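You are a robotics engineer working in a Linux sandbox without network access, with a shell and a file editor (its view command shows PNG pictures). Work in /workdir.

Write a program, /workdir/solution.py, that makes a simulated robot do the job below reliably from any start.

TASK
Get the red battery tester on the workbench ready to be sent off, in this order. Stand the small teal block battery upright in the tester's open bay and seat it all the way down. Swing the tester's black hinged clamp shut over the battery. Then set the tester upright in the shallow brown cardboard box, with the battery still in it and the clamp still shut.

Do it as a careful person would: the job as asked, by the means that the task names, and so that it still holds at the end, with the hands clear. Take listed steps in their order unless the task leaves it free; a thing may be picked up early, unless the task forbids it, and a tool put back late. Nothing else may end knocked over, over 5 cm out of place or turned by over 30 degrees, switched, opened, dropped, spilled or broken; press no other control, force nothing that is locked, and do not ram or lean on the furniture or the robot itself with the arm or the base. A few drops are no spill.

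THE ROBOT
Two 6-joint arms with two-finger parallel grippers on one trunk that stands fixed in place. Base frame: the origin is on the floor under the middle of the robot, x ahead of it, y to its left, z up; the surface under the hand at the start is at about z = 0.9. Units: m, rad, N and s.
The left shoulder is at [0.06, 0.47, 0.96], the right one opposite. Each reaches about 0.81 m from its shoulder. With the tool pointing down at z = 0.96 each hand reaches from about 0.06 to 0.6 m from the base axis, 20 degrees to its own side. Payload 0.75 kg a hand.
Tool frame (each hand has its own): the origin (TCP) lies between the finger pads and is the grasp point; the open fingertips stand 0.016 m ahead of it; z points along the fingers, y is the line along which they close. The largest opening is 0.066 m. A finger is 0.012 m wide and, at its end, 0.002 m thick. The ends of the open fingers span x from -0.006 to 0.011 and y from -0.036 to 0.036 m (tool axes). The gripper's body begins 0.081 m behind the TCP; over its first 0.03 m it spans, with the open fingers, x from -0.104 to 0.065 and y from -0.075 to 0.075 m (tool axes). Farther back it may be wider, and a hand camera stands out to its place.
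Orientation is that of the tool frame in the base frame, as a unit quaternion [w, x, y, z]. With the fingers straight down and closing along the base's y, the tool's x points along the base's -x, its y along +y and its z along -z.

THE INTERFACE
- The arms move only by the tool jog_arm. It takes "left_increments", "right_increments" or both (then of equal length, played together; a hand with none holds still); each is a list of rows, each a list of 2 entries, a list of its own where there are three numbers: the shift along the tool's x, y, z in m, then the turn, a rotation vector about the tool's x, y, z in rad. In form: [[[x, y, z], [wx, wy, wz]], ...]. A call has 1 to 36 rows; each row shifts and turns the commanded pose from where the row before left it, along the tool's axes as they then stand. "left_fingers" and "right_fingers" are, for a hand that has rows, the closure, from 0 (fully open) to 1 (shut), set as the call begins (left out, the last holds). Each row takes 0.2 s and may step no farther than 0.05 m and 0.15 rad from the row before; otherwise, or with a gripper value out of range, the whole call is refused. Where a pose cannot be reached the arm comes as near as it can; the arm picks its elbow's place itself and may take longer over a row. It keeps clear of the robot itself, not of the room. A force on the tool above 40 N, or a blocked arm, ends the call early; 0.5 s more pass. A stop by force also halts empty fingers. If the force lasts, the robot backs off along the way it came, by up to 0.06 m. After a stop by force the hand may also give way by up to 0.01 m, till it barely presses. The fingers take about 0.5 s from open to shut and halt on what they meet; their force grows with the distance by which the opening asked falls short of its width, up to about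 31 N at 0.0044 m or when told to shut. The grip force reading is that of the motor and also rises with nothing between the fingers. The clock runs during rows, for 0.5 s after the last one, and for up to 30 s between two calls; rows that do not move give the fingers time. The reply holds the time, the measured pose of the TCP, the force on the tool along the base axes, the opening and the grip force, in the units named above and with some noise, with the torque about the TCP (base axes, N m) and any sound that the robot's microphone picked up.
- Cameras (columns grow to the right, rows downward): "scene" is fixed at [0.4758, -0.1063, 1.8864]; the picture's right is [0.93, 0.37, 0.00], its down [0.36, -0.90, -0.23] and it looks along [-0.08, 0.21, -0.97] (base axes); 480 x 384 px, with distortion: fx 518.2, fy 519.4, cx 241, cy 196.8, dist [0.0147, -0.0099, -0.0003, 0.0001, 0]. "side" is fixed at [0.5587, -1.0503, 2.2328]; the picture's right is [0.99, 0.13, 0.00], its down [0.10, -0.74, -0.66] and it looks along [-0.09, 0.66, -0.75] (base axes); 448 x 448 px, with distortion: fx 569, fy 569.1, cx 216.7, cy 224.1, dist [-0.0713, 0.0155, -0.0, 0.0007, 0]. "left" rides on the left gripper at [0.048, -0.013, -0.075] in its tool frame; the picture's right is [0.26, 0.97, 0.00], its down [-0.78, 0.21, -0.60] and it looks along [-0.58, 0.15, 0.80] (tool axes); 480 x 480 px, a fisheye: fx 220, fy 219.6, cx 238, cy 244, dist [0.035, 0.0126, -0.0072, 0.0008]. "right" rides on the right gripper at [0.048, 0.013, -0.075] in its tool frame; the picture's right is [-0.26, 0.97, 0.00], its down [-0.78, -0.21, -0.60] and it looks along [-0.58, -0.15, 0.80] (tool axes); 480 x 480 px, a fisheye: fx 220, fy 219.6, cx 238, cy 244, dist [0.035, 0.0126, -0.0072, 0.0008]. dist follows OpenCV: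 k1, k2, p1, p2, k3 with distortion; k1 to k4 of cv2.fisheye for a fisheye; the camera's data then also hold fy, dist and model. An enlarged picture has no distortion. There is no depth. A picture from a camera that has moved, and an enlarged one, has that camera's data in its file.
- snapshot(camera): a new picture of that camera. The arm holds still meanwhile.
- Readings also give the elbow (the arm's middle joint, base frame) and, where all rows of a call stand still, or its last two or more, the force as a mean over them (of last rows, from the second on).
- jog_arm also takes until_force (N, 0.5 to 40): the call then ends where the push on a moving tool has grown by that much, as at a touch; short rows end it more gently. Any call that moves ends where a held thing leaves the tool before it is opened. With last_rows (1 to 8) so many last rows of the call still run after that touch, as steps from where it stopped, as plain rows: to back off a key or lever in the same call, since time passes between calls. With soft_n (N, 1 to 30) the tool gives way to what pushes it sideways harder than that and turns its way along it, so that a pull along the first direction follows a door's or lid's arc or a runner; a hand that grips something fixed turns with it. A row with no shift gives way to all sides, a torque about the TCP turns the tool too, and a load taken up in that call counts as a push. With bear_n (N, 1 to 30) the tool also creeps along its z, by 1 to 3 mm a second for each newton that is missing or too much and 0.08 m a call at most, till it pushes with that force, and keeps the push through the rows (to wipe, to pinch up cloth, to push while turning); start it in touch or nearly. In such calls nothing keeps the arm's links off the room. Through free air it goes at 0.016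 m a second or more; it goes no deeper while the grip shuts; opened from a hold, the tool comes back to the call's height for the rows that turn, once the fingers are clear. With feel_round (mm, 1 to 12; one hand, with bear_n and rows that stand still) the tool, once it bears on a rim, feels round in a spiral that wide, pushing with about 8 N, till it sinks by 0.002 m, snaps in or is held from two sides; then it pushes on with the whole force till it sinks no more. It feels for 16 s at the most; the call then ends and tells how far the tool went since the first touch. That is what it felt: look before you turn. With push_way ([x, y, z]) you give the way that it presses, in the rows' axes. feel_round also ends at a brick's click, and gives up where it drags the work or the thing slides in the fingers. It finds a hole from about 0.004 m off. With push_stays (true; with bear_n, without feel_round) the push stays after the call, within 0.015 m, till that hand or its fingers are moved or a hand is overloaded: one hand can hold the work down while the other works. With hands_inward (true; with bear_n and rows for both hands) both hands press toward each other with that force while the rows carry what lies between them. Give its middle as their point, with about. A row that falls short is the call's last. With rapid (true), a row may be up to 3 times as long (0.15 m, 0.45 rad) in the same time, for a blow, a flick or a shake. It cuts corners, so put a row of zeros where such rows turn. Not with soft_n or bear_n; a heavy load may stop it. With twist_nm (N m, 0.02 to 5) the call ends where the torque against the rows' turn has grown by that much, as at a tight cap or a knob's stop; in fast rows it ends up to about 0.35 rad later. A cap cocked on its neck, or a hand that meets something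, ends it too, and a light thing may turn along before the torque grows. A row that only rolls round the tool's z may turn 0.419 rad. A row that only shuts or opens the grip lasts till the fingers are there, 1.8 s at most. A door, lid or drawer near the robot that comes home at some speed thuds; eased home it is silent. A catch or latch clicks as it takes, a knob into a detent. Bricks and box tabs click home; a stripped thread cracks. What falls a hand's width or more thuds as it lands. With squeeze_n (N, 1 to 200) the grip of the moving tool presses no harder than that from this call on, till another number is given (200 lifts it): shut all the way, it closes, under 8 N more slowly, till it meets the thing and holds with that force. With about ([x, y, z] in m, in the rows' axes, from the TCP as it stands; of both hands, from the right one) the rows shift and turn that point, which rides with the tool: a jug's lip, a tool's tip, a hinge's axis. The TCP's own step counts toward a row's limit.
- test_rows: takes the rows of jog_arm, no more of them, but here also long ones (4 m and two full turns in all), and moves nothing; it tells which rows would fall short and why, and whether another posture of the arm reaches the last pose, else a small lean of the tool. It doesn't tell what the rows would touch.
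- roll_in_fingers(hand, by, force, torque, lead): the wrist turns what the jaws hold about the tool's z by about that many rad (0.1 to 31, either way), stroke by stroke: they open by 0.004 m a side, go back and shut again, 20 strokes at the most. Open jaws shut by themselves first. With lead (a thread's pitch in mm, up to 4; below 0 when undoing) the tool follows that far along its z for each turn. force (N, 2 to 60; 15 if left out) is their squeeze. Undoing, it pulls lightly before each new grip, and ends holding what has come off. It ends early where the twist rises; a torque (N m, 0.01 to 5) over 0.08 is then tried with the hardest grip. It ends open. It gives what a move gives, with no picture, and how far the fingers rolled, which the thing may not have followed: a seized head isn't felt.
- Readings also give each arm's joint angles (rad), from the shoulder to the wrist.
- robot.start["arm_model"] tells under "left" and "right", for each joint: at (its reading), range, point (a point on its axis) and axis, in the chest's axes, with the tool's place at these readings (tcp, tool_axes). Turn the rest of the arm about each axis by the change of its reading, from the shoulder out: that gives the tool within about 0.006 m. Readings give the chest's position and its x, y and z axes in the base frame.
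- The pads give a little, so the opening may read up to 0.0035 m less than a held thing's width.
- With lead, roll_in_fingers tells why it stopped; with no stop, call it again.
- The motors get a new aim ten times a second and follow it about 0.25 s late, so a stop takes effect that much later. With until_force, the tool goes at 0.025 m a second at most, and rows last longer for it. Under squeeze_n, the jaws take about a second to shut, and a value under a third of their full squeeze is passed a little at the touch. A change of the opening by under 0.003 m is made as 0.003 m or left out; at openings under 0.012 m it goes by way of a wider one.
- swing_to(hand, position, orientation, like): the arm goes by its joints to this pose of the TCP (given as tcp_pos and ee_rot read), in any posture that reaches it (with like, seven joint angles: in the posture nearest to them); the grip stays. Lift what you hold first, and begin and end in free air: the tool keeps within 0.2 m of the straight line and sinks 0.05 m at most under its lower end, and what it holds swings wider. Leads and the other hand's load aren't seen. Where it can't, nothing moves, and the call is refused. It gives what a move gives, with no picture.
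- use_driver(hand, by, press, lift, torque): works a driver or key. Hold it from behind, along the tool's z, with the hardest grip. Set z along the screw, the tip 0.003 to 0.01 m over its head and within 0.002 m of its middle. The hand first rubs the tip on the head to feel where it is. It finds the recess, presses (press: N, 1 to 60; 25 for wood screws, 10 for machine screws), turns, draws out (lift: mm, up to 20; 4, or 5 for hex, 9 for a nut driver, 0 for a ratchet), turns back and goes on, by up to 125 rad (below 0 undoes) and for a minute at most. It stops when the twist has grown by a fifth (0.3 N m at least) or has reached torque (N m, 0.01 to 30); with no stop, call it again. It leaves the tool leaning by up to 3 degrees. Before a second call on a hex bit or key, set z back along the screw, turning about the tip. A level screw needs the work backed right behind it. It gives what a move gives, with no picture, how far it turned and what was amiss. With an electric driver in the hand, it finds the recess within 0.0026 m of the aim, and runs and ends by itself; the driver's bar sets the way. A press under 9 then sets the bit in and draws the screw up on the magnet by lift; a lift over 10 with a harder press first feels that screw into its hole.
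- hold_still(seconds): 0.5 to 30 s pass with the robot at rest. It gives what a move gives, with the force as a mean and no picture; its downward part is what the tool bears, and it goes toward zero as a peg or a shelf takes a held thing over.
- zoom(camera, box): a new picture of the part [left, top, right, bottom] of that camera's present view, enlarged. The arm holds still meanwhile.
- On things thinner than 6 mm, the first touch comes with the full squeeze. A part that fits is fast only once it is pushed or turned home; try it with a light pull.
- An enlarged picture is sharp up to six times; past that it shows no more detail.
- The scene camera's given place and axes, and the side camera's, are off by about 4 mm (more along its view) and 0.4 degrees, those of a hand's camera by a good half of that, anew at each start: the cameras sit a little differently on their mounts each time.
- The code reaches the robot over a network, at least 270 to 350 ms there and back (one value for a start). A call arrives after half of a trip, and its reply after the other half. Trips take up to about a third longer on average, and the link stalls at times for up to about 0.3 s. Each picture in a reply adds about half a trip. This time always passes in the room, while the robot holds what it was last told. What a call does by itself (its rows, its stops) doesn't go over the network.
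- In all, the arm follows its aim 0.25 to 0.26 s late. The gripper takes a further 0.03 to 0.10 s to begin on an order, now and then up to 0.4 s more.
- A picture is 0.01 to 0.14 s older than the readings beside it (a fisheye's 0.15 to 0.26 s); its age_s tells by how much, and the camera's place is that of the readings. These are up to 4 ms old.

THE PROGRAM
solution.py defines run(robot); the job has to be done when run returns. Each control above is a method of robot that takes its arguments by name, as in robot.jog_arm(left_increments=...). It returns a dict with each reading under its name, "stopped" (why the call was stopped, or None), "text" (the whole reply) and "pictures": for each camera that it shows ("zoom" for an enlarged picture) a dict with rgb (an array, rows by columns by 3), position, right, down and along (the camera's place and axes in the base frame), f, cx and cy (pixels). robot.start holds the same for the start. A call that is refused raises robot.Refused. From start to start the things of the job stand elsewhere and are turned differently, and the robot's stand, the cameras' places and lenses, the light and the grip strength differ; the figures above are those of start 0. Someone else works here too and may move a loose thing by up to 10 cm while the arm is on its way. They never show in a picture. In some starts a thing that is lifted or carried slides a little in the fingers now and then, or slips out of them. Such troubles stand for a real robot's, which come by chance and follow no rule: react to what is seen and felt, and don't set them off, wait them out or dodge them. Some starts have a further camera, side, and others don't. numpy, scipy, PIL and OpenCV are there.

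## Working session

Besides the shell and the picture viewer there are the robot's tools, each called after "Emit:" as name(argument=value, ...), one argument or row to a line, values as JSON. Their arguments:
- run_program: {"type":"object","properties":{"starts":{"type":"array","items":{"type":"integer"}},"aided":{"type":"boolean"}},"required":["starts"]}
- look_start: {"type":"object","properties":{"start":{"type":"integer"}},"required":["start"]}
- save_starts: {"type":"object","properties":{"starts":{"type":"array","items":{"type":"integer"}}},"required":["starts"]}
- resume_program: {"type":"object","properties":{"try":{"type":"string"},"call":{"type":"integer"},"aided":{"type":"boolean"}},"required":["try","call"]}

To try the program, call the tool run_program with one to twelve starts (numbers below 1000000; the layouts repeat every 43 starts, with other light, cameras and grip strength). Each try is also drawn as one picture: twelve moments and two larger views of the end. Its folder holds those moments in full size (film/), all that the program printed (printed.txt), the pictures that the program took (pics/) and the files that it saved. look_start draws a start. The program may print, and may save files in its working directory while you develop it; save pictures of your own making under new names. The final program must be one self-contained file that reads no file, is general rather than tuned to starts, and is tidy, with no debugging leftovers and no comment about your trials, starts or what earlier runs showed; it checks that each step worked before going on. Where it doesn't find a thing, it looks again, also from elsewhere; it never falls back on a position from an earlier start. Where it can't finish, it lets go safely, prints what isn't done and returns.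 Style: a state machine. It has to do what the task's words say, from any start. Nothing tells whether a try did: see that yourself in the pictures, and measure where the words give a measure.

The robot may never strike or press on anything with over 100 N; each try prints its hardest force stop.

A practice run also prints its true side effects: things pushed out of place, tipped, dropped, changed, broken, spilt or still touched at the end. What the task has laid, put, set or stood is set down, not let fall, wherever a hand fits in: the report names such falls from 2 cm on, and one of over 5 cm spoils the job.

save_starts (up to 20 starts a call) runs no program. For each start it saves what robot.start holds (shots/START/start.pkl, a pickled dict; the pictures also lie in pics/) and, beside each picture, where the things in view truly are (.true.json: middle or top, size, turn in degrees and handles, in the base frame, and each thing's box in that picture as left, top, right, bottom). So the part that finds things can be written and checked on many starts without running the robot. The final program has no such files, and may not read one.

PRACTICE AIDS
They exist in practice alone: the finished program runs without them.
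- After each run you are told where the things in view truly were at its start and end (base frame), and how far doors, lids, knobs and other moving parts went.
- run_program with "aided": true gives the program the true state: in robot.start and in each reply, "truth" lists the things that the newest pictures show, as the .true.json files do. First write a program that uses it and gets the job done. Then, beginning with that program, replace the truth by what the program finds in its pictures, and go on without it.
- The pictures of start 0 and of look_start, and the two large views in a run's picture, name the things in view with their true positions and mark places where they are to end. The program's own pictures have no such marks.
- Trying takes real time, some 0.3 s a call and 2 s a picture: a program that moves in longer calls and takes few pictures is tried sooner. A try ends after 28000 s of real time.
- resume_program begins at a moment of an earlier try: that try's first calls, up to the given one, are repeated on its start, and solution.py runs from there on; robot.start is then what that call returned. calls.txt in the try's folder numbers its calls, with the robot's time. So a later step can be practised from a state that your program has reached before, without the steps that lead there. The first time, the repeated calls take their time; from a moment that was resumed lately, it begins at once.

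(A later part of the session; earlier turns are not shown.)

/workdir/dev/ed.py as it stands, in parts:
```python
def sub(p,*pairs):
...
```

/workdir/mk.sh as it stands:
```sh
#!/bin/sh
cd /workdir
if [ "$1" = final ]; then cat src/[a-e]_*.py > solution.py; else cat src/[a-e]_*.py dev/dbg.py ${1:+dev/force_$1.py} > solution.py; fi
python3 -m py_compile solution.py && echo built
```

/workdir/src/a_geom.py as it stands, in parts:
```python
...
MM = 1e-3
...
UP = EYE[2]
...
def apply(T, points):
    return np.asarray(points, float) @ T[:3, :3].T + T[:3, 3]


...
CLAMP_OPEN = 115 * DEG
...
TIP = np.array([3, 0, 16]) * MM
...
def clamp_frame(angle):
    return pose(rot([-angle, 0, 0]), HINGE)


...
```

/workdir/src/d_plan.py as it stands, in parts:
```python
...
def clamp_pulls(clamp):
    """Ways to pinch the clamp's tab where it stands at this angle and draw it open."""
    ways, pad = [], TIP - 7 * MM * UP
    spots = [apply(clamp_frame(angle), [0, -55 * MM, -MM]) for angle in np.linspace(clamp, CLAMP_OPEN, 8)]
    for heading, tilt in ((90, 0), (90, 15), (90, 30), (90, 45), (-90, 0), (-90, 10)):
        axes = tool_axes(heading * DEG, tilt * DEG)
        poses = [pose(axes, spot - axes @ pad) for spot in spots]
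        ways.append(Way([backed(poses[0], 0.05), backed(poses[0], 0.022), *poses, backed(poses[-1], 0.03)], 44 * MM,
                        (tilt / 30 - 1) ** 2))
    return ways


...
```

```bash
cd /workdir; ls runs/040_start3069; grep -n -i -E "OPEN_CLAMP|trouble|way|clamp" runs/040_start3069/dbg.txt | head -80; cat dev/dbg.py | head -120
```

```text
calls.txt
dbg.txt
film
film.png
log.pkl
pics
printed.txt
solution.py
11:   clamp_angle 114 0.79
13:   clamp_angle 114 0.80
20:   marked_way_round (618,238,2.6 y-68 l0.4) 0.96
40:   clamp_angle 112 0.87
42:   clamp_angle 112 0.87
49:   marked_way_round (615,238,2.3 y-68 l0.4) 0.71
89:   clamp_angle 3 0.86
91:   clamp_angle 3 0.86
98:   marked_way_round (620,237,1.1 y-79 l0.4) 0.59
103:== OPEN_CLAMP T(420,240,0.0 y31 l0.0) B(620,236,0.0 y-79 l0.0) cl0 loadedFalse dq[0 0 -0 -1 -1 -1] off[-0 -6 0]
118:   clamp_angle 3 0.83
120:   clamp_angle 3 0.83
122:!!! the clamp has not opened
133:   clamp_angle 0 0.86
135:   clamp_angle 2 0.86
142:   marked_way_round (619,238,1.9 y-67 l0.7) 0.88
147:== OPEN_CLAMP T(399,275,0.0 y32 l0.0) B(619,237,0.0 y-67 l0.0) cl0 loadedFalse dq[0 0 -0 -1 -1 -1] off[-1 -7 0]
162:   clamp_angle 7 0.88
164:   clamp_angle 6 0.88
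166:!!! the clamp has not opened
177:   clamp_angle 2 0.87
179:   clamp_angle 2 0.87
186:   marked_way_round (613,240,3.3 y-67 l0.3) 0.26
189:   marked_way_round (618,240,-0.9 y-63 l0.2) 1.03
194:== OPEN_CLAMP T(377,307,0.0 y33 l0.0) B(618,240,0.0 y-63 l0.0) cl0 loadedFalse dq[0 -0 -0 -1 -1 -1] off[-1 -8 -1]
210:   clamp_angle 99 0.94
212:   clamp_angle 99 0.94
263:   clamp_angle 100 0.95
265:   clamp_angle 100 0.94
269:== SHUT_CLAMP T(371,327,0.0 y35 l0.0) BNone cl100 loadedTrue dq[0 0 -0 -1 -1 -1] off[-1 -8 1]
282:   clamp_angle 3 0.90
284:   clamp_angle 2 0.90
320:   clamp_angle 2 0.89
322:   clamp_angle 2 0.89
368:   clamp_angle 3 0.88
370:   clamp_angle 2 0.90


import pickle,builtins,time,traceback
np.set_printoptions(precision=4,suppress=True,linewidth=200)
_F=open('dbg.txt','w')
def dprint(*a): builtins.print(*a,file=_F,flush=True)
GOAL=[HERE];LOG=[];J=[None];TR={}
def truth(r): return {t['name']+('_top' if 'top' in t else ''):t for t in r.get('truth',[])}
def nm(w):
    if w is None:return '--'
    T=w.poses[-1];return f"h{np.arctan2(-T[0,1],T[1,1])/DEG:.0f}t{np.arctan2(-T[2,0],-T[2,2])/DEG:.0f}"+'P'*int(w.width==24*MM)+'W'*int(0<w.width<5*MM)
def pl(T):return 'None' if T is None else f"({T[0,3]*1e3:.0f},{T[1,3]*1e3:.0f},{T[2,3]*1e3-900:.1f} y{yaw_of(T)/DEG:.0f} l{lean_of(T)/DEG:.1f})"
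def v(a,k=1,n=0):return '['+' '.join(f"{x*k:.{n}f}" for x in a)+']'
class Proxy:
    def __init__(s,r): s.r=r;s.start=r.start;s.Refused=r.Refused;s.n=0
    def __getattr__(s,k):
        def f(**kw):
            r=getattr(s.r,k)(**kw);s.n+=1;TR.update(truth(r))
            if k in('jog_arm','swing_to'):
                H=J[0].hand;old=H.reply;H.reply=r;M=H.reading;P=H.pose;H.reply=old
                extra=[l for l in r['text'].split('\n') if not l.startswith(('left_','right_','chest','clock','stops so far','head pan')) and 'joints allow' not in l];o=''
                tr=truth(r)
                for q in('battery tester','block battery'):
                    if q in tr:o+=f" {q[-6]}{v(np.array(tr[q]['centre'])-[0,0,.9],1e3)}{tr[q]['yaw']:.0f}/{tr[q]['tilt']}"
                if 'battery tester contact clamp' in tr:o+=f" cl{tr['battery tester contact clamp']['now']:.0f}"
                dprint(f"   .{s.n} t{r['clock']:.0f} n{len(kw.get('left_increments',[]))} p{v(P[:3,3]-[0,0,.9],1e3)} e{v(P[:3,3]-GOAL[0][:3,3],1e3)} q{v((H.reach.joints(M)[0]-H.reach.joints(H.aim)[0])[1:3],1e3)}{abs(H.reach.joints(M)[0]-H.reach.joints(H.aim)[0])[3:].max()*1e3:.0f} s{H.reach.joints(M)[1]*1e3:.0f} F{np.linalg.norm(r['left_contact_force']):.0f} op{r['left_opening']*1e3:.0f}/{r['left_finger_force']:.0f}{o}",r['stopped'] or '',extra or '')
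            else: s.last=(s.n,list(r['pictures'].values())[0])
            return r
        return f
_pi=Picture.__init__
def _pinit(s,d):
    _pi(s,d);s.data=d;s.n=J[0].robot.n if J[0] else 0
Picture.__init__=_pinit
def snap(p):return dict(n=p.n,pic={k:x for k,x in p.data.items()},place=p.place.copy(),clear=np.packbits(p.clear),on_hand=p.on_hand,truth=dict(TR))
def wrapf(name,show,keep=None):
    f=globals()[name]
    def g(*a,**k):
        r=f(*a,**k)
        if sys._getframe(1).f_code.co_name not in('fits','refit_tester','<genexpr>','<listcomp>','search_tester','search_battery') or name.startswith('search'):
            dprint('  ',name,show(r,*a));LOG.append((name,keep(r,*a) if keep else None))
        return r
    globals()[name]=g
import sys
print=lambda *a:(builtins.print(*a) if a[0].startswith(("Done","Not done")) else None)
_sf=lambda r,p,*a:'None' if r is None else f"#{r.picture.n} {r.worth:.2f} {r.share:.2f} {r.count} {pl(r.pose)}"
_kf=lambda r,p,*a:dict(p=snap(r.picture if r else p),seen=r and r.seen,share=r and r.share,args=a,mount=J[0].hand.mount,opening=J[0].hand.opening)
for _n in('fit_held_battery','best_fit','refit_tester','fit_tester','fit_battery','search_tester','search_battery'):wrapf(_n,_sf,_kf)
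wrapf('clamp_angle',lambda r,*a:f"{r[0]/DEG:.0f} {r[1]:.2f}",lambda r,p,seen:dict(p=snap(p),seen=seen,r=r))
wrapf('marked_way_round',lambda r,*a:f"{pl(r[0])} {r[1]:.2f}")
wrapf('search_box',lambda r,*a:f"{pl(r[0])} {r[1]:.2f}",lambda r,p0,ps=():dict(ps=[snap(p) for p in [p0,*ps]],r=r))
wrapf('find_obstacles',lambda r,*a:' '.join(v([*T[:2,3],*c[1]],1e3) for T,c in r if T[1,3]>-.1),lambda r,ps,known,box:dict(ps=[snap(p) for p in ps],r=r,known=known,box=box))
def wrapm(cls,name,before=None,after=None):
    f=getattr(cls,name)
    def g(s,*a,**k):
        if before:dprint(before(s,*a))
        try:r=f(s,*a,**k)
        except Exception as t:
            if before and name.upper() in State.__members__:dprint('!!!',t if isinstance(t,Trouble) else 'CRASH '+repr(t)+' '+traceback.format_exc()[-600:].replace('\n','|'))
            raise
        if after:dprint(after(s,r,*a))
        return r
    setattr(cls,name,g)
for _s in State:
    if _s.name!='END':wrapm(Job,_s.name.lower(),lambda s,n=_s.name:f"== {n} T{pl(s.scene.tester)} B{pl(s.scene.battery)} cl{s.scene.clamp/DEG:.0f} loaded{s.scene.loaded} dq{v(s.hand.calibration.errors[:6],1/DEG)} off{v([*s.hand.calibration.errors[6:],s.hand.calibration.rise],1e3)}")
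wrapm(Job,'take',lambda s,n,w:f" take {n} {nm(w)}")
wrapm(Job,'put',lambda s,p:f" put {pl(p)}")
wrapm(Job,'lower',lambda s,p,*a:f" lower {pl(p)}")
wrapm(Job,'choose',None,lambda s,r,*a:f" choose {nm(r)}")
wrapm(Job,'see_load',None,lambda s,r,*a:f"   tip in load {v(apply(inverse(s.load.held),TIP),1e3,1)} turn {v(rot_vector((s.load.way.poses[-1]@s.load.held)[:3,:3]),1/DEG)}")
wrapm(Job,'see_both',None,lambda s,r,*a:f"   foot in bay {pl(shifted(inverse(s.scene.tester)@s.hand.pose@s.load.held,-SEAT+[0,0,.9]))}")
_mv=Hand.move
def _move(s,*t,**k):
    GOAL[0]=t[-1];return _mv(s,*t,**k)
Hand.move=_move
def run(robot):
    J[0]=Job(Proxy(robot))
    try:J[0].run()
    except Exception:
        dprint(traceback.format_exc());raise
    finally:pickle.dump(LOG,open('log.pkl','wb'))
```

```bash
cd /workdir; sed -n 55,125p runs/040_start3069/dbg.txt | cut -c1-220; sed -n 147,166p runs/040_start3069/dbg.txt | cut -c1-220; sed -n 194,212p runs/040_start3069/dbg.txt | cut -c1-220
```

```text
 take tester h-0t50
   search_tester #35 0.92 0.92 429 (499,191,-0.0 y59 l0.1)
   .36 t83 n17 p[465 194 85] e[-1 -2 2] q[-8 11]7 s69 F20 op53/0 t[495 198 39]59/0 a[612 244 24]-68/0 cl115  
   refit_tester #37 0.82 0.82 348 (498,194,0.1 y59 l0.5)
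   .38 t86 n5 p[477 211 66] e[0 -1 0] q[-4 -8]6 s78 F5 op53/0 t[495 198 39]59/0 a[612 244 24]-68/0 cl115  
   refit_tester #39 0.80 0.80 308 (499,192,0.1 y59 l0.1)
   .40 t89 n5 p[486 228 49] e[1 1 -2] q[24 -7]8 s87 F18 op53/0 t[495 198 39]59/0 a[612 244 24]-68/0 cl115  
   .41 t91 n2 p[487 229 48] e[0 1 3] q[-8 -6]4 s88 F8 op53/0 t[495 198 39]59/0 a[612 244 24]-68/0 cl115  
   .42 t93 n8 p[487 229 48] e[1 1 3] q[-7 -6]3 s88 F7 op40/25 t[495 198 39]59/0 a[612 244 24]-68/0 cl115  
   best_fit #43 0.80 0.80 179 (499,193,-0.1 y59 l0.5)
   tip in load [35.4 29.0 35.6] turn [0 0 -0]
   .44 t95 n4 p[487 228 56] e[0 -1 -7] q[42 8]6 s84 F11 op40/25 t[495 197 47]59/1 a[612 244 24]-68/0 cl115  
   .45 t97 n3 p[486 229 62] e[-1 0 -1] q[46 -6]12 s84 F11 op40/25 t[494 198 53]59/1 a[612 244 24]-68/0 cl115  
   best_fit #46 0.76 0.76 172 (497,193,13.5 y59 l0.9)
   tip in load [35.3 29.0 35.6] turn [0 0 -0]
 put (409,254,0.0 y30 l0.0)
   .47 t100 n7 p[416 290 70] e[1 -1 7] q[38 -24]18 s245 F4 op7/25 t[417 246 40]31/0 a[612 244 24]-68/0 cl97 stopped in row 7 (left hand): the held thing left the tool; the commanded pose is now the measured one ['stopped
   .48 t101 n0 p[416 290 70] e[0 -1 7] q[-0 -1]10 s245 F5 op7/25 t[416 246 39]31/0 a[612 244 24]-68/0 cl93  
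!!! the arm stopped short (stopped in row 7 (left hand): the held thing left the tool; the commanded pose is now the measured one)
== LET_GO T(499,192,0.0 y59 l0.0) B(615,238,0.0 y-68 l0.0) cl115 loadedFalse dq[1 0 -0 -1 -1 -1] off[-0 -5 0]
 lower (416,290,48.1 y-149 l129.4)
   .49 t102 n2 p[417 289 70] e[1 -1 4] q[-11 8]6 s243 F16 op7/25 t[418 245 39]31/0 a[612 244 24]-68/0 cl78  
   .50 t104 n2 p[418 289 70] e[1 -1 4] q[-14 -12]13 s244 F19 op7/24 t[418 245 39]31/0 a[612 244 24]-68/0 cl56  
   .51 t106 n4 p[414 291 58] e[-2 1 -8] q[4 -1]9 s247 F6 op53/0 t[418 245 39]31/0 a[612 244 24]-68/0 cl-0  ['heard: click']
   .52 t108 n8 p[382 271 102] e[1 1 2] q[34 13]9 s234 F9 op53/0 t[416 245 39]31/0 a[612 244 24]-68/0 cl-0  
== SURVEY T(499,192,0.0 y59 l0.0) B(615,238,0.0 y-68 l0.0) cl115 loadedFalse dq[1 0 -0 -1 -1 -1] off[-0 -5 0]
   .53 t111 n11 p[244 149 279] e[-0 0 -1] q[-2 17]5 s59 F21 op66/0 t[416 245 39]31/0 a[612 244 24]-68/0 cl-0  
   .55 t114 n8 p[243 150 281] e[-1 1 1] q[29 5]4 s75 F21 op66/0 t[416 245 39]31/0 a[612 244 24]-68/0 cl-0  
   search_tester #57 0.70 0.70 332 (420,238,-0.2 y31 l0.1)
   search_tester #58 0.75 0.75 355 (411,242,0.5 y31 l0.2)
   search_tester #54 0.81 0.81 379 (418,235,1.5 y31 l0.4)
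   search_tester #56 0.82 0.82 347 (418,235,0.3 y31 l0.4)
   .59 t122 n16 p[373 199 189] e[0 -2 -0] q[1 8]9 s88 F18 op66/0 t[416 245 39]31/0 a[612 244 24]-68/0 cl-0  
   refit_tester #60 0.84 0.84 355 (419,238,-0.5 y31 l0.6)
   clamp_angle 3 0.86
   fit_tester #60 0.85 0.85 392 (419,238,-0.5 y31 l0.6)
   clamp_angle 3 0.86
   fit_tester #60 0.85 0.85 392 (419,238,-0.5 y31 l0.6)
   search_box (503,-105,0.0 y0 l0.0) 0.49
   .62 t131 n19 p[335 115 259] e[-0 3 1] q[22 13]7 s170 F5 op66/0 t[416 245 39]31/0 a[612 244 24]-68/0 cl-0  
   search_box (503,-105,0.0 y0 l0.0) 0.53
   .64 t138 n11 p[519 236 119] e[-0 -2 -4] q[2 16]5 s185 F15 op66/0 t[416 245 39]31/0 a[612 244 24]-68/0 cl-0  
   search_battery #65 0.93 0.78 38 (620,237,1.1 y101 l0.4)
   marked_way_round (620,237,1.1 y-79 l0.4) 0.59
   find_obstacles [688 280 16 20 60] [606 396 102 64 60] [730 482 26 6 60] [676 274 10 8 72] [600 388 56 96 96] [594 372 74 40 132] [520 386 6 12 120] [682 398 22 6 120] [660 422 6 8 120]
   .67 t143 n12 p[592 390 182] e[-2 1 8] q[24 -5]10 s46 F16 op66/0 t[416 245 39]31/0 a[612 244 24]-68/0 cl-0  
   find_obstacles [686 272 20 15 60] [608 394 62 100 60] [758 488 14 4 36] [678 273 12 7 72] [602 392 94 52 96] [588 380 76 32 132] [522 386 6 10 120]
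== DECIDE T(420,240,0.0 y31 l0.0) B(620,236,0.0 y-79 l0.0) cl0 loadedFalse dq[0 0 -0 -1 -1 -1] off[-0 -6 0]
== OPEN_CLAMP T(420,240,0.0 y31 l0.0) B(620,236,0.0 y-79 l0.0) cl0 loadedFalse dq[0 0 -0 -1 -1 -1] off[-0 -6 0]
 choose h90t15
   search_tester #69 0.92 0.92 332 (420,238,-0.3 y31 l0.1)
   .70 t151 n25 p[457 243 134] e[0 -2 -8] q[4 1]1 s38 F7 op44/0 t[416 245 39]31/0 a[612 244 24]-68/0 cl-0  
   refit_tester #71 0.97 0.97 370 (418,239,-0.6 y31 l0.2)
   .72 t154 n5 p[453 250 112] e[1 -0 -3] q[48 -3]6 s56 F26 op44/0 t[416 245 39]31/0 a[612 244 24]-68/0 cl-0  
   refit_tester #73 0.95 0.95 344 (419,239,-0.1 y31 l0.1)
   .74 t156 n4 p[449 256 94] e[0 0 0] q[46 -1]4 s71 F24 op44/0 t[416 245 39]31/0 a[612 244 24]-68/0 cl-0  
   .75 t160 n8 p[448 256 95] e[-0 1 1] q[39 7]2 s72 F2 op20/5 t[416 245 39]31/0 a[612 244 24]-68/0 cl0  
   .76 t165 n21 p[410 320 145] e[1 -1 0] q[44 -2]4 s102 F20 op20/5 t[395 280 39]32/0 a[612 244 24]-68/0 cl71  
   .77 t167 n4 p[410 321 145] e[0 -1 0] q[43 -1]4 s103 F2 op44/0 t[394 280 39]32/0 a[612 244 24]-68/0 cl45  
   .78 t169 n8 p[416 311 206] e[-0 2 2] q[-4 23]13 s61 F21 op44/0 t[394 280 39]32/0 a[612 244 24]-68/0 cl-0  ['heard: click']
== INSPECT T(419,239,0.0 y31 l0.0) B(620,236,0.0 y-79 l0.0) cl115 loadedFalse dq[1 0 -0 -1 -1 -1] off[-0 -6 1]
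   .79 t173 n14 p[374 205 187] e[-0 -1 -1] q[39 -0]9 s92 F21 op66/0 t[394 280 39]32/0 a[612 244 24]-68/0 cl-0  
   refit_tester #80 0.85 0.85 360 (399,275,1.1 y31 l0.4)
   clamp_angle 3 0.83
   fit_tester #80 0.88 0.88 404 (399,275,1.0 y31 l0.5)
   clamp_angle 3 0.83
   fit_tester #80 0.88 0.88 404 (399,275,1.0 y31 l0.5)
!!! the clamp has not opened
== LET_GO T(398,277,0.0 y31 l0.0) B(620,236,0.0 y-79 l0.0) cl0 loadedFalse dq[0 0 -0 -1 -1 -1] off[-0 -7 -1]
== SURVEY T(398,277,0.0 y31 l0.0) B(620,236,0.0 y-79 l0.0) cl0 loadedFalse dq[0 0 -0 -1 -1 -1] off[-0 -7 -1]
   .81 t177 n8 p[303 194 283] e[-1 2 3] q[6 23]12 s61 F16 op66/0 t[394 280 39]32/0 a[612 244 24]-68/0 cl-0  
== OPEN_CLAMP T(399,275,0.0 y32 l0.0) B(619,237,0.0 y-67 l0.0) cl0 loadedFalse dq[0 0 -0 -1 -1 -1] off[-1 -7 0]
 choose h90t15
   search_tester #97 0.90 0.90 322 (398,274,-0.4 y32 l0.2)
   .98 t216 n25 p[438 279 134] e[3 -1 -8] q[43 -0]2 s68 F23 op44/0 t[394 280 39]32/0 a[612 244 24]-68/0 cl-0  
   refit_tester #99 0.95 0.95 358 (397,275,-0.6 y31 l0.1)
   .100 t218 n5 p[430 286 115] e[0 -0 1] q[47 -8]11 s88 F22 op44/0 t[394 280 39]32/0 a[612 244 24]-68/0 cl-0  
   refit_tester #101 0.94 0.94 354 (398,274,0.1 y32 l0.1)
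   .102 t221 n5 p[426 291 94] e[-1 1 1] q[37 3]9 s105 F21 op44/0 t[394 280 39]32/0 a[612 244 24]-68/0 cl-0  
   .103 t225 n8 p[427 292 95] e[-1 2 2] q[33 6]7 s106 F10 op20/5 t[394 280 39]32/0 a[612 244 24]-68/0 cl0  
   .104 t230 n21 p[386 355 146] e[-1 -2 1] q[33 2]5 s132 F19 op20/5 t[372 313 39]33/0 a[612 244 24]-68/0 cl73  
   .105 t233 n4 p[386 355 146] e[-1 -2 1] q[32 3]6 s132 F2 op44/0 t[372 313 39]33/0 a[612 244 24]-68/0 cl58  
   .106 t235 n8 p[394 344 204] e[1 0 0] q[-1 16]5 s87 F18 op44/0 t[372 313 39]33/0 a[612 244 24]-68/0 cl-0  ['heard: click']
== INSPECT T(398,274,0.0 y32 l0.0) B(619,237,0.0 y-67 l0.0) cl115 loadedFalse dq[0 0 -0 -1 -1 -1] off[-0 -7 1]
   .107 t237 n5 p[395 304 206] e[-0 0 -1] q[36 1]7 s88 F21 op66/0 t[372 313 39]33/0 a[612 244 24]-68/0 cl-0  
   refit_tester #108 0.74 0.74 310 (374,309,-0.8 y33 l1.4)
   clamp_angle 7 0.88
   fit_tester #108 0.97 0.97 335 (374,309,-0.8 y33 l1.1)
   clamp_angle 6 0.88
   fit_tester #108 0.97 0.97 335 (374,309,-0.8 y33 l1.1)
!!! the clamp has not opened
== OPEN_CLAMP T(377,307,0.0 y33 l0.0) B(618,240,0.0 y-63 l0.0) cl0 loadedFalse dq[0 -0 -0 -1 -1 -1] off[-1 -8 -1]
 choose h-90t10
   search_tester #127 0.93 0.93 333 (376,306,-0.4 y33 l0.1)
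   .128 t286 n12 p[404 329 136] e[1 -0 -7] q[12 1]2 s168 F8 op44/0 t[372 313 39]33/0 a[612 244 24]-68/0 cl-0  
   refit_tester #129 0.94 0.94 270 (376,306,-1.3 y32 l0.7)
   .130 t288 n5 p[404 325 117] e[-2 -1 2] q[-2 -0]9 s180 F6 op44/0 t[372 313 39]33/0 a[612 244 24]-68/0 cl-0  
   .131 t289 n1 p[406 326 115] e[0 0 0] q[-3 1]7 s180 F5 op44/0 t[372 313 39]33/0 a[612 244 24]-68/0 cl-0  
   refit_tester #132 0.92 0.92 249 (377,307,0.0 y32 l0.2)
   .133 t292 n5 p[408 323 93] e[0 0 -0] q[-2 1]6 s190 F5 op44/0 t[372 313 39]33/0 a[612 244 24]-68/0 cl-0  
   .134 t296 n8 p[407 322 92] e[-0 -1 -2] q[-0 4]3 s191 F5 op20/3 t[373 314 39]33/0 a[612 244 24]-68/0 cl-0  
   .135 t301 n21 p[367 389 149] e[1 2 5] q[28 -4]6 s199 F15 op20/3 t[366 334 39]35/0 a[612 244 24]-68/0 cl99  
   .136 t303 n4 p[367 390 149] e[1 2 5] q[27 -4]6 s200 F1 op44/0 t[366 334 39]35/0 a[612 244 24]-68/0 cl99  
   .137 t305 n8 p[363 397 209] e[2 -0 -0] q[30 8]6 s159 F8 op44/0 t[366 334 39]35/0 a[612 244 24]-68/0 cl99  
== INSPECT T(377,307,0.0 y32 l0.0) B(618,240,0.0 y-63 l0.0) cl115 loadedFalse dq[0 -0 -0 -1 -1 -1] off[-1 -8 1]
   .138 t311 n22 p[310 244 163] e[-2 -1 -2] q[-1 9]8 s166 F14 op66/0 t[366 334 39]35/0 a[612 244 24]-68/0 cl99  
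   refit_tester #139 0.88 0.88 374 (370,330,2.6 y35 l0.5)
   clamp_angle 99 0.94
   fit_tester #139 0.88 0.88 422 (370,330,2.6 y35 l0.5)
   clamp_angle 99 0.94
```

```bash
cd /workdir; cat src/c_arm.py
```

```text
# ---------------------------------------------------------------- the arm

class Trouble(Exception):
    """A step did not work."""


class Reach:
    """Closed-form joint angles of the left arm, elbow up, for telling what it reaches."""

    LINK_RADIUS = 0.04

    def __init__(self, start):
        model = start["arm_model"]["left"]
        chest = pose(np.array(start["chest axes"], float).T, start["chest position"])
        self.shoulder, elbow, wrist, tcp = apply(chest, [model["point"][i] for i in (1, 3, 5)] + [model["tcp"]])
        self.upper, self.lower, self.hand = np.linalg.norm([elbow - self.shoulder, wrist - elbow, tcp - wrist], axis=1)
        used = [0, 1, 3, 4, 5, 6]
        self.limits = np.array(model["range"], float)[used]
        self.limits[3] = np.clip(self.limits[3], -1.6, 1.6)
        self.limits[4, 0] = 0.25
        self.zero = np.zeros(6)
        now = self.joints(chest @ pose(np.array(model["tool_axes"], float).T, model["tcp"]))[0]
        self.zero[1:3] = (np.array(model["at"], float)[used] - now)[1:3]

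    def bearing(self, point):
        return np.arctan2(point[..., 1] - self.shoulder[1], point[..., 0] - self.shoulder[0])

    def distance(self, point):
        return np.linalg.norm(point[..., :2] - self.shoulder[:2], axis=-1)

    def joints(self, T):
        """Joint angles for one or many poses, and how much farther the wrist could go from the shoulder."""
        x, y, z, tcp = np.moveaxis(T[..., :3, :], -1, 0)
        wrist = tcp - self.hand * z
        bearing, out, high = self.bearing(wrist), self.distance(wrist), wrist[..., 2] - self.shoulder[2]
        span, a, b = np.hypot(out, high), self.upper, self.lower
        bend = np.arccos(np.clip((span ** 2 - a ** 2 - b ** 2) / (2 * a * b), -1, 1))
        rise = np.arctan2(high, out) + np.arctan2(b * np.sin(bend), a + b * np.cos(bend))
        c, s = np.cos(bearing), np.sin(bearing)
        forearm = np.stack([c * np.cos(rise - bend), s * np.cos(rise - bend), np.sin(rise - bend)], -1)
        level, axis = np.stack([-s, c, 0 * c], -1), unit(np.cross(forearm, z))
        twist = np.arctan2(dot(np.cross(axis, level), forearm), dot(level, axis))
        pitch = np.arccos(np.clip(dot(forearm, z), -1, 1))
        roll = np.arctan2(-dot(axis, x), dot(axis, y))
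        return np.stack([-bearing, -rise, bend, twist, pitch, roll], -1) + self.zero, a + b - span

    def tool(self, angles):
        """The tool's pose at one or many sets of joint angles."""
        swing, drop, bend, twist, pitch, roll = (angles - self.zero).T
        upper = rot_z(-swing) @ rot_about(1, drop)
        lower = upper @ rot_about(1, bend)
        axes = lower @ rot_about(0, -twist) @ rot_about(1, pitch + np.pi / 2) @ rot_z(-roll)
        return pose(axes, self.shoulder + self.upper * upper[..., 0] + self.lower * lower[..., 0]
                    + self.hand * axes[..., 2])

    def stretch(self, angles):
        bend, a, b = np.maximum(angles[..., 2] - self.zero[2], 0), self.upper, self.lower
        return a + b - np.sqrt(a ** 2 + b ** 2 + 2 * a * b * np.cos(bend))

    def sideways(self, angles, T):
        """How far the elbow, the wrist or the gripper's body stands out to the left of the shoulder."""
        swing, drop, bend = np.moveaxis(angles - self.zero, -1, 0)[:3]
        elbow, forearm = -np.sin(swing) * np.array([self.upper * np.cos(drop), self.lower * np.cos(drop + bend)])
        body = (T[..., 1, :3] @ GRIPPER_CORNERS.T).max(-1) + T[..., 1, 3] - self.shoulder[1]
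        return np.maximum(elbow + np.maximum(forearm, 0) + self.LINK_RADIUS, body)

    def path(self, A, B, step, turn):
        """Poses on a straight line from A to B; the tool rolls the way round that its joint allows."""
        flip = np.diag([-1.0, 1.0, -1.0])
        ends = np.array([np.r_[T[:3, 3], Rotation.from_matrix(T[:3, :3] @ flip).as_euler("ZXY")] for T in (A, B)])
        roll = self.joints(B)[0][5] - self.joints(A)[0][5] + self.bearing(B[:3, 3]) - self.bearing(A[:3, 3])
        change = ends[1] - ends[0]
        change[3] = roll + wrap(change[3] - roll)
        count = int(max(np.linalg.norm(change[:3]) / step, np.linalg.norm(change[3:]) / turn)) + 1
        states = ends[0] + np.outer(np.arange(1, count + 1) / count, change)
        axes = Rotation.from_euler("ZXY", states[:, 3:]).as_matrix() @ flip
        return [pose(matrix, state[:3]) for matrix, state in zip(axes, states)]


class Calibration:
    """Estimates by how much the joints read wrong, from all that the hand's camera has shown of the tester.

    The tester stands level at a known height, and in the same place throughout each of its stays. Two further
    unknowns shift the arm's frame onto that of the scene camera. What is left over at the newest sighting is
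    kept as a small lean and rise.
    """

    SPREAD = np.r_[np.array([1.5, 1.5, 2, 3, 4, 4]) * DEG, 8 * MM, 8 * MM]
    NOISE = np.array([3.5 * MM, 3.5 * MM, 0.6 * DEG, 2 * MM, 0.7 * DEG, 0.7 * DEG])

    def __init__(self, reach):
        self.reach, self.errors = reach, np.zeros(8)
        self.lean, self.rise = EYE, 0.0
        self.stays, self.anchors = [[]], {}

    def modelled(self, angles, errors):
        return shifted(self.reach.tool(angles + errors[:6]), [*errors[6:], 0])

    def true_pose(self, reading):
        T = self.modelled(self.reach.joints(reading)[0], self.errors)
        return pose(self.lean @ T[:3, :3], T[:3, 3] + self.rise * UP)

    def read_angles(self, T):
        """What the joints read at one or many true poses, and how much farther the arm could then stretch."""
        angles, stretch = self.reach.joints(pose(self.lean.T @ T[..., :3, :3],
                                                 T[..., :3, 3] - [*self.errors[6:], self.rise]))
        angles = angles - self.errors[:6]
        return angles, np.where(stretch > 0, self.reach.stretch(angles), stretch)

    def misses(self, errors):
        misses = [errors / self.SPREAD]
        for index, stay in enumerate(self.stays):
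            if stay:
                angles, in_hand, floors = map(np.array, zip(*stay))
                T = self.modelled(angles, errors) @ in_hand
                first = self.anchors.get(index, T[0])
                spots = np.c_[T[:, :2, 3] - first[:2, 3], wrap(yaw_of(T) - yaw_of(first))]
                spots -= spots.mean(0) * (index not in self.anchors)
                misses.append((np.c_[spots, T[:, 2, 3] - floors, T[:, :2, 2]] / self.NOISE).ravel())
        return np.concatenate(misses)

    def begin_stay(self):
        self.stays.append([])

    def note(self, reading, in_hand, floor, anchor=None):
        """Takes in the tester's pose in the tool's frame, and perhaps the pose that the scene camera gives it."""
        angles, stay = self.reach.joints(reading)[0], self.stays[-1]
        if stay and abs(stay[-1][0] - angles).max() < 0.1:
            stay.pop()
        stay.append((angles, in_hand, floor))
        if anchor is not None:
            self.anchors[len(self.stays) - 1] = anchor
        self.errors = least_squares(self.misses, self.errors, x_scale=self.SPREAD, loss="soft_l1", f_scale=1.5).x
        tool = self.modelled(angles, self.errors)
        self.lean = rot(np.cross(tool[:3, :3] @ in_hand[:3, 2], UP))
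        self.rise = floor - tool[2, 3] - (self.lean @ tool[:3, :3] @ in_hand[:3, 3])[2]


class Hand:
    """The left hand. Its poses are true ones: the readings with the errors that its camera has shown."""

    SLACK = np.array([0.004, 0.035, 0.016, 0.003, 0.006, 0.004])

    def __init__(self, robot):
        self.robot, self.reply = robot, robot.start
        self.reach = Reach(robot.start)
        self.calibration = Calibration(self.reach)
        self.aim, self.side = self.reading, np.full(6, 0.5)
        self.lens = Picture(robot.start["pictures"]["left"])
        self.mount = fit_mount(self.lens, inverse(self.reading) @ self.lens.place, self.opening)

    @property
    def reading(self):
        w, x, y, z = self.reply["left_ee_rot"]
        return pose(Rotation.from_quat([x, y, z, w]).as_matrix(), self.reply["left_tcp_pos"])

    @property
    def pose(self):
        return self.calibration.true_pose(self.reading)

    @property
    def opening(self):
        return self.reply["left_opening"]

    def room(self, T):
        """How much is left before a limit, in metres; a joint counts with 0.15 m for each radian.

        The arm stays short of its full stretch, where friction reads as a large force, and it keeps close to its
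        shoulder on the left, where a wall may be.
        """
        angles, stretch = self.calibration.read_angles(T)
        spare = np.minimum(angles - self.reach.limits[:, 0], self.reach.limits[:, 1] - angles)
        return np.min([0.75 * stretch, 0.15 * spare.min(-1), 0.105 - self.reach.sideways(angles, T)], 0)

    def update_place(self, picture):
        """Gives a picture of the hand's camera its place as it is now known."""
        picture.place = self.calibration.true_pose(picture.reading) @ self.mount
        return picture

    def play(self, aims, opening=None, **options):
        """Sends the commanded pose through these poses, given as the motors read them."""
        if opening is not None:
            options["left_fingers"] = float(np.clip(1 - opening / WIDEST, 0, 1))
        rows = []
        for T in aims:
            distance, angle = gap_between(self.aim, T)
            count = int(max(distance / 0.048, angle / 0.145)) + 1
            for part in self.reach.path(self.aim, T, distance / (count - 0.01), 1) if count > 1 else [T]:
                step, self.aim = inverse(self.aim) @ part, part
                rows.append([step[:3, 3].tolist(), rot_vector(step[:3, :3]).tolist()])
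        for first in range(0, len(rows), 36):
            self.reply = self.robot.jog_arm(left_increments=rows[first:first + 36], **options)
            if self.reply["stopped"] or "out of reach" in self.reply["text"]:
                reason = self.reply["stopped"] or "out of reach"
                self.regain_aim()
                raise Trouble(f"the arm stopped short ({reason})")

    def regain_aim(self):
        """A stop leaves the commanded pose unknown; a swing to where the hand already is sets it anew."""
        now, stopped, above = self.reply, self.reading, shifted(self.reading, 6 * MM * UP)
        self.aim = stopped
        with contextlib.suppress(self.robot.Refused):
            self.reply = self.robot.swing_to(hand="left", position=above[:3, 3].tolist(),
                                             orientation=list(now["left_ee_rot"]), like=list(now["left_joint angles"]))
            self.aim = above
        self.side = np.clip(0.5 + (self.reach.joints(self.reading)[0] - self.reach.joints(stopped)[0]) / 0.02, 0, 1)

    def move(self, *targets, step=0.03, opening=None, slack=SLACK):
        """Goes through the targets in straight lines and eases to a halt.

        Friction makes each joint trail its aim, so the aim jumps across that slack where a joint turns back.
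        """
        poses = [self.pose]
        for T in targets:
            poses += self.reach.path(poses[-1], T, step, 0.11)
        if gap_between(*poses[-2:])[0] > 6 * MM:
            last = self.reach.path(*poses[-2:], gap_between(*poses[-2:])[0] / 5.99, 1)
            poses[-1:] = last[2], last[4], last[-1]
        wanted, stretch = self.calibration.read_angles(np.array(poses))
        if stretch.min() < min(3 * MM, stretch[0] - MM):
            raise Trouble("the pose is out of the arm's reach")
        lead = self.reach.joints(self.aim)[0] - wanted[0] - self.side * slack
        aims = []
        for before, angles in zip(wanted, wanted[1:]):
            self.side = np.clip(self.side + (angles - before) / 0.004, 0, 1)
            aims.append(self.reach.tool(angles + lead + self.side * slack))
        self.play(aims, opening)

    def is_at(self, target, within, in_height=None):
        """Whether the hand is at the target; unless told otherwise it may be off twice as far in height."""
        miss = (self.pose - target)[:3, 3] / [within, within, in_height or 2 * within]
        return max(np.hypot(*miss[:2]), abs(miss[2])) < 1 and gap_between(self.pose, target)[1] < 1.2 * DEG + 5 * within

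    def settle(self, target, within=1.5 * MM, tries=5, in_height=None):
        """Corrects the hand's pose until it is at the target, more timidly after each overshoot."""
        slack = self.SLACK
        for _ in range(tries):
            if self.is_at(target, within, in_height):
                break
            miss = (self.pose - target)[:3, 3]
            self.move(target, step=0.01, slack=slack)
            if (self.pose - target)[:3, 3] @ miss < -0.6 * miss @ miss:
                slack = 0.7 * slack
        return self.is_at(target, 2 * within)

    def grip(self, opening):
        self.play([self.aim] * 4, opening)

    def squeeze(self, force):
        self.play([self.aim] * 8, 0.0, squeeze_n=force)

    def frame_around(self, points):
        """The part of the fisheye's view that holds these points, kept off its rim where it enlarges badly."""
        at = self.lens.project(apply(inverse(self.pose @ self.mount), points)) - self.lens.centre
        half = np.clip(np.ptp(at, axis=0).max() / 2 + 10, 45, 140)
        box = np.clip((at.min(0) + at.max(0)) / 2, -170, 170) + [[-half], [half]]
        far = abs(box).max(0)
        far *= min(1, 230 / np.linalg.norm(far))
        return (np.clip(box, -far, far) + self.lens.centre).astype(int).ravel().tolist()

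    def look(self, points=None):
        """A picture from the hand's camera: the whole view, or enlarged around these points."""
        if points is None:
            data = self.robot.snapshot(camera="left")["pictures"]["left"]
        else:
            data = self.robot.zoom(camera="left", box=self.frame_around(points))["pictures"]["zoom"]
        picture = Picture(data)
        picture.reading = self.reading
        picture.cover_fingers(self.mount, self.opening)
        return self.update_place(picture)
```

```bash
cd /workdir; cat dev/force_clamp.py; cat dev/sum.py; cat dev/ed.py; grep -l "OPEN_CLAMP" runs/*/dbg.txt | head -30
```

```text
_tb=Job.take_battery
def _tb2(s):
    if not hasattr(s,'forced'):
        s.forced=1;dprint('!!! FORCED shut');return s.shut_clamp()
    return _tb(s)
Job.take_battery=_tb2
import sys,glob,re
for d in sorted(glob.glob(f'/workdir/runs/{sys.argv[1]}_start*')):
    o=[];t=open(d+'/dbg.txt').read()
    for l in t.split('\n'):
        if l.startswith('=='):o.append(l.split()[1].lower().replace('_battery','B').replace('_tester','T'))
        elif l.startswith('!!!'):o.append('<<'+l[4:]+'>>')
        elif l.startswith((' choose',' take')):o.append(l.split()[-1])
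        elif l.startswith(('Traceback',)):o.append('CRASH '+t.strip().split('\n')[-1])
    o=[x for x in o if x not in('decide','clear_right_arm','let_go')]
    print(d.split('/')[-1],' '.join(x for i,x in enumerate(o) if not i or x!=o[i-1])[:int(sys.argv[2]) if sys.argv[2:] else 500])
def sub(p,*pairs):
    p='/workdir/src/'+p;s=open(p).read()
    for a,b in pairs:
        if isinstance(a,tuple):
            i=s.index(a[0]);j=s.index(a[1],i+1);s=s[:i]+b+s[j:]
        else:
            assert s.count(a)==1,(p,a,s.count(a));s=s.replace(a,b)
    open(p,'w').write(s)
runs/024_start28/dbg.txt
runs/029_start21/dbg.txt
runs/029_start3/dbg.txt
runs/040_start3069/dbg.txt
```

```bash
cd /workdir/dev; cat > /tmp/e.py <<'EOF'
from ed import sub
sub('d_plan.py',
('''    """Ways to pinch the clamp's tab where it stands at this angle and draw it open."""
    ways, pad = [], TIP - 7 * MM * UP
    spots = [apply(clamp_frame(angle), [0, -55 * MM, -MM]) for angle in np.linspace(clamp, CLAMP_OPEN, 8)]
''','''    """Ways to pinch the clamp's tab where it stands at this angle and draw it open.

    The fingers pass a little above the tab's arc, since below it they would drag the tester along.
    """
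    ways, pad = [], TIP - 7 * MM * UP
    spots = [apply(clamp_frame(angle), [0, -55 * MM, -MM]) + rise * MM * UP
             for angle, rise in zip(np.linspace(clamp, CLAMP_OPEN, 8), (0, 2, 4, 6, 8, 8, 7, 5))]
'''))
EOF
python3 - < /tmp/e.py; cd ..; ./mk.sh clamp
```

```text
built
```

Emit:
run_program(
  starts=[3026,3,21,3012],
  aided=true,
)

```text
start 3026: the program ran to its end; ended at 360 s after 179 calls; force stops 0; side effects: none; picture: runs/041_start3026/film.png
truly, at the start (base frame, m): block battery middle [0.612, 0.244, 0.924], turned -68.0 degrees; battery tester bay top [0.459, 0.192, 0.93], turned -35.0 degrees; battery tester contact clamp middle [0.426, 0.215, 1.016], turned to 115.0 degrees (shut 0.0, open 115.0); battery tester middle [0.46, 0.15, 0.939], turned 55.0 degrees; ornament box top [0.5, -0.1, 0.904], turned -180.0 degrees; empty can middle [0.4, -0.5, 0.961], turned -90.0 degrees; pool water tester read button middle [0.537, 0.4, 0.943], slid to -0.0 (shut 0.0, open 0.004); battery tester test button middle [0.498, 0.165, 0.938], slid to -0.0 (shut 0.0, open 0.004); pool water tester light cap middle [0.637, 0.4, 0.973], turned to -0.0 degrees (shut 0.0, open 110.0); pool water tester middle [0.6, 0.4, 0.922], turned -90.0 degrees; test vial middle [0.68, 0.28, 0.931], turned -180.0 degrees; battery drawer middle [0.497, 0.3, 0.742], slid to 0.0 (shut 0.0, open 0.4)
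truly, at the end (base frame, m): block battery middle [0.436, -0.073, 0.958], turned 50.0 degrees; battery tester bay top [0.434, -0.075, 0.934], turned -40.0 degrees; battery tester contact clamp middle [0.438, -0.078, 0.988], turned to 1.1 degrees (shut 0.0, open 115.0); battery tester middle [0.431, -0.117, 0.943], turned 50.0 degrees; ornament box top [0.5, -0.1, 0.904], turned 180.0 degrees; empty can middle [0.4, -0.5, 0.961], turned -90.0 degrees; pool water tester read button middle [0.537, 0.4, 0.943], slid to -0.0 (shut 0.0, open 0.004); battery tester test button middle [0.47, -0.105, 0.942], slid to -0.0 (shut 0.0, open 0.004); ornament box middle [0.5, -0.1, 0.93], turned 180.0 degrees
truly, parts that move: battery tester contact clamp turns from 0 (shut) to 115 (open) degrees: 115 at the start, -0 to 115 on the way, 1.1 at the end; pool water tester read button slides from 0 (shut) to 4 (open) mm: -0 at the start, -0 to -0 on the way, -0 at the end; battery tester test button slides from 0 (shut) to 4 (open) mm: -0 at the start, -0 to -0 on the way, -0 at the end; pool water tester light cap turns from 0 (shut) to 110 (open) degrees: -0 at the start, -0 to -0 on the way, -0 at the end; battery drawer slides from 0 (shut) to 400 (open) mm: 0 at the start, 0 to 0 on the way, 0 at the end; pool test drawer slides from 0 (shut) to 400 (open) mm: 0 at the start, 0 to 0 on the way, 0 at the end; date label printer power switch turns from 0 (shut) to 36 (open) degrees: -0 at the start, -0 to -0 on the way, -0 at the end; date label printer print button slides from 0 (shut) to 4 (open) mm: -0 at the start, -0 to -0 on the way, -0 at the end
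Done.

start 3: the program ran to its end; ended at 248 s after 134 calls; force stops 0; side effects: none; picture: runs/041_start3/film.png
truly, at the start (base frame, m): block battery middle [0.39, 0.203, 0.924], turned 133.0 degrees; battery tester bay top [0.554, 0.16, 0.93], turned -174.0 degrees; battery tester contact clamp middle [0.594, 0.164, 1.016], turned to 115.0 degrees (shut 0.0, open 115.0); battery tester middle [0.526, 0.191, 0.939], turned -84.0 degrees; ornament box top [0.5, -0.05, 0.904], turned -180.0 degrees; empty can middle [0.4, -0.45, 0.961], turned -90.0 degrees; battery tester test button middle [0.508, 0.155, 0.938], slid to -0.0 (shut 0.0, open 0.004); pool water tester read button middle [0.537, 0.45, 0.943], slid to -0.0 (shut 0.0, open 0.004); ornament box middle [0.5, -0.05, 0.93], turned -180.0 degrees
truly, at the end (base frame, m): block battery middle [0.431, -0.07, 0.958], turned 0.0 degrees; battery tester bay top [0.43, -0.072, 0.934], turned -90.0 degrees; battery tester contact clamp middle [0.431, -0.077, 0.988], turned to 1.2 degrees (shut 0.0, open 115.0); battery tester middle [0.397, -0.097, 0.943], turned 0.0 degrees; ornament box top [0.5, -0.05, 0.904], turned -180.0 degrees; empty can middle [0.4, -0.45, 0.961], turned -90.0 degrees; ornament box middle [0.5, -0.05, 0.93], turned -180.0 degrees; battery tester test button middle [0.431, -0.119, 0.942], slid to -0.0 (shut 0.0, open 0.004); pool water tester read button middle [0.537, 0.45, 0.943], slid to -0.0 (shut 0.0, open 0.004)
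truly, parts that move: battery tester contact clamp turns from 0 (shut) to 115 (open) degrees: 115 at the start, -0 to 115 on the way, 1.2 at the end; battery tester test button slides from 0 (shut) to 4 (open) mm: -0 at the start, -0 to -0 on the way, -0 at the end; pool water tester read button slides from 0 (shut) to 4 (open) mm: -0 at the start, -0 to -0 on the way, -0 at the end; pool water tester light cap turns from 0 (shut) to 110 (open) degrees: -0 at the start, -0 to -0 on the way, -0 at the end; battery drawer slides from 0 (shut) to 400 (open) mm: 0 at the start, 0 to 0 on the way, 0 at the end; date label printer power switch turns from 0 (shut) to 36 (open) degrees: -0 at the start, -0 to -0 on the way, -0 at the end; pool test drawer slides from 0 (shut) to 400 (open) mm: 0 at the start, 0 to 0 on the way, 0 at the end; date label printer print button slides from 0 (shut) to 4 (open) mm: -0 at the start, -0 to -0 on the way, -0 at the end
Done.

start 21: the program ran to its end; ended at 261 s after 138 calls; force stops 0; side effects: none; picture: runs/041_start21/film.png
truly, at the start (base frame, m): block battery middle [0.576, 0.254, 0.924], turned -59.0 degrees; battery tester bay top [0.426, 0.145, 0.93], turned 63.0 degrees; battery tester contact clamp middle [0.408, 0.109, 1.016], turned to 115.0 degrees (shut 0.0, open 115.0); battery tester middle [0.468, 0.152, 0.939], turned 153.0 degrees; ornament box top [0.5, -0.1, 0.904], turned -180.0 degrees; empty can middle [0.4, -0.5, 0.961], turned -90.0 degrees; battery tester test button middle [0.448, 0.187, 0.938], slid to -0.0 (shut 0.0, open 0.004); pool water tester read button middle [0.537, 0.4, 0.943], slid to -0.0 (shut 0.0, open 0.004); pool water tester middle [0.6, 0.4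, 0.922], turned -90.0 degrees; pool water tester light cap middle [0.637, 0.4, 0.973], turned to -0.0 degrees (shut 0.0, open 110.0); test vial middle [0.68, 0.28, 0.931], turned -180.0 degrees; battery drawer middle [0.497, 0.3, 0.742], slid to 0.0 (shut 0.0, open 0.4)
truly, at the end (base frame, m): block battery middle [0.404, -0.084, 0.958], turned 50.0 degrees; battery tester bay top [0.406, -0.083, 0.934], turned -40.0 degrees; battery tester contact clamp middle [0.409, -0.086, 0.988], turned to 1.1 degrees (shut 0.0, open 115.0); battery tester middle [0.403, -0.125, 0.943], turned 50.0 degrees; ornament box top [0.5, -0.1, 0.904], turned -180.0 degrees; empty can middle [0.4, -0.5, 0.961], turned -90.0 degrees; battery tester test button middle [0.442, -0.113, 0.942], slid to -0.0 (shut 0.0, open 0.004); pool water tester read button middle [0.537, 0.4, 0.943], slid to -0.0 (shut 0.0, open 0.004); ornament box middle [0.5, -0.1, 0.93], turned -180.0 degrees
truly, parts that move: battery tester contact clamp turns from 0 (shut) to 115 (open) degrees: 115 at the start, -0 to 115 on the way, 1.1 at the end; battery tester test button slides from 0 (shut) to 4 (open) mm: -0 at the start, -0 to -0 on the way, -0 at the end; pool water tester read button slides from 0 (shut) to 4 (open) mm: -0 at the start, -0 to -0 on the way, -0 at the end; pool water tester light cap turns from 0 (shut) to 110 (open) degrees: -0 at the start, -0 to -0 on the way, -0 at the end; battery drawer slides from 0 (shut) to 400 (open) mm: 0 at the start, 0 to 0 on the way, 0 at the end; pool test drawer slides from 0 (shut) to 400 (open) mm: 0 at the start, 0 to 0 on the way, 0 at the end; date label printer power switch turns from 0 (shut) to 36 (open) degrees: -0 at the start, -0 to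 -0 on the way, -0 at the end; date label printer print button slides from 0 (shut) to 4 (open) mm: -0 at the start, -0 to -0 on the way, -0 at the end
Done.

start 3012: the program ran to its end; ended at 322 s after 164 calls; force stops 0; side effects: none; picture: runs/041_start3012/film.png
truly, at the start (base frame, m): block battery middle [0.536, 0.21, 0.924], turned -145.0 degrees; battery tester bay top [0.572, 0.148, 0.93], turned -80.0 degrees; battery tester contact clamp middle [0.565, 0.188, 1.016], turned to 115.0 degrees (shut 0.0, open 115.0); battery tester middle [0.543, 0.118, 0.939], turned 10.0 degrees; ornament box top [0.5, -0.1, 0.904], turned 180.0 degrees; ornament box middle [0.5, -0.1, 0.93], turned 180.0 degrees; battery tester test button middle [0.58, 0.102, 0.938], slid to -0.0 (shut 0.0, open 0.004); pool water tester read button middle [0.537, 0.4, 0.943], slid to -0.0 (shut 0.0, open 0.004); pool water tester light cap middle [0.637, 0.4, 0.973], turned to -0.0 degrees (shut 0.0, open 110.0); pool water tester middle [0.6, 0.4, 0.922], turned -90.0 degrees; test vial middle [0.68, 0.28, 0.931], turned 180.0 degrees
truly, at the end (base frame, m): block battery middle [0.437, -0.078, 0.958], turned 51.0 degrees; battery tester bay top [0.437, -0.079, 0.934], turned -40.0 degrees; battery tester contact clamp middle [0.441, -0.082, 0.988], turned to 1.1 degrees (shut 0.0, open 115.0); battery tester middle [0.435, -0.121, 0.943], turned 50.0 degrees; ornament box top [0.5, -0.1, 0.904], turned 180.0 degrees; empty can middle [0.4, -0.5, 0.961], turned -90.0 degrees; pool water tester read button middle [0.537, 0.4, 0.943], slid to -0.0 (shut 0.0, open 0.004); battery tester test button middle [0.473, -0.108, 0.942], slid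 to -0.0 (shut 0.0, open 0.004); ornament box middle [0.5, -0.1, 0.93], turned 180.0 degrees; pool water tester light cap middle [0.637, 0.4, 0.973], turned to -0.0 degrees (shut 0.0, open 110.0)
truly, parts that move: battery tester contact clamp turns from 0 (shut) to 115 (open) degrees: 115 at the start, 1.1 to 115 on the way, 1.1 at the end; battery tester test button slides from 0 (shut) to 4 (open) mm: -0 at the start, -0 to -0 on the way, -0 at the end; pool water tester read button slides from 0 (shut) to 4 (open) mm: -0 at the start, -0 to -0 on the way, -0 at the end; pool water tester light cap turns from 0 (shut) to 110 (open) degrees: -0 at the start, -0 to -0 on the way, -0 at the end; battery drawer slides from 0 (shut) to 400 (open) mm: 0 at the start, 0 to 0 on the way, 0 at the end; pool test drawer slides from 0 (shut) to 400 (open) mm: 0 at the start, 0 to 0 on the way, 0 at the end; date label printer power switch turns from 0 (shut) to 36 (open) degrees: -0 at the start, -0 to -0 on the way, -0 at the end; date label printer print button slides from 0 (shut) to 4 (open) mm: -0 at the start, -0 to -0 on the way, -0 at the end
Done.
```

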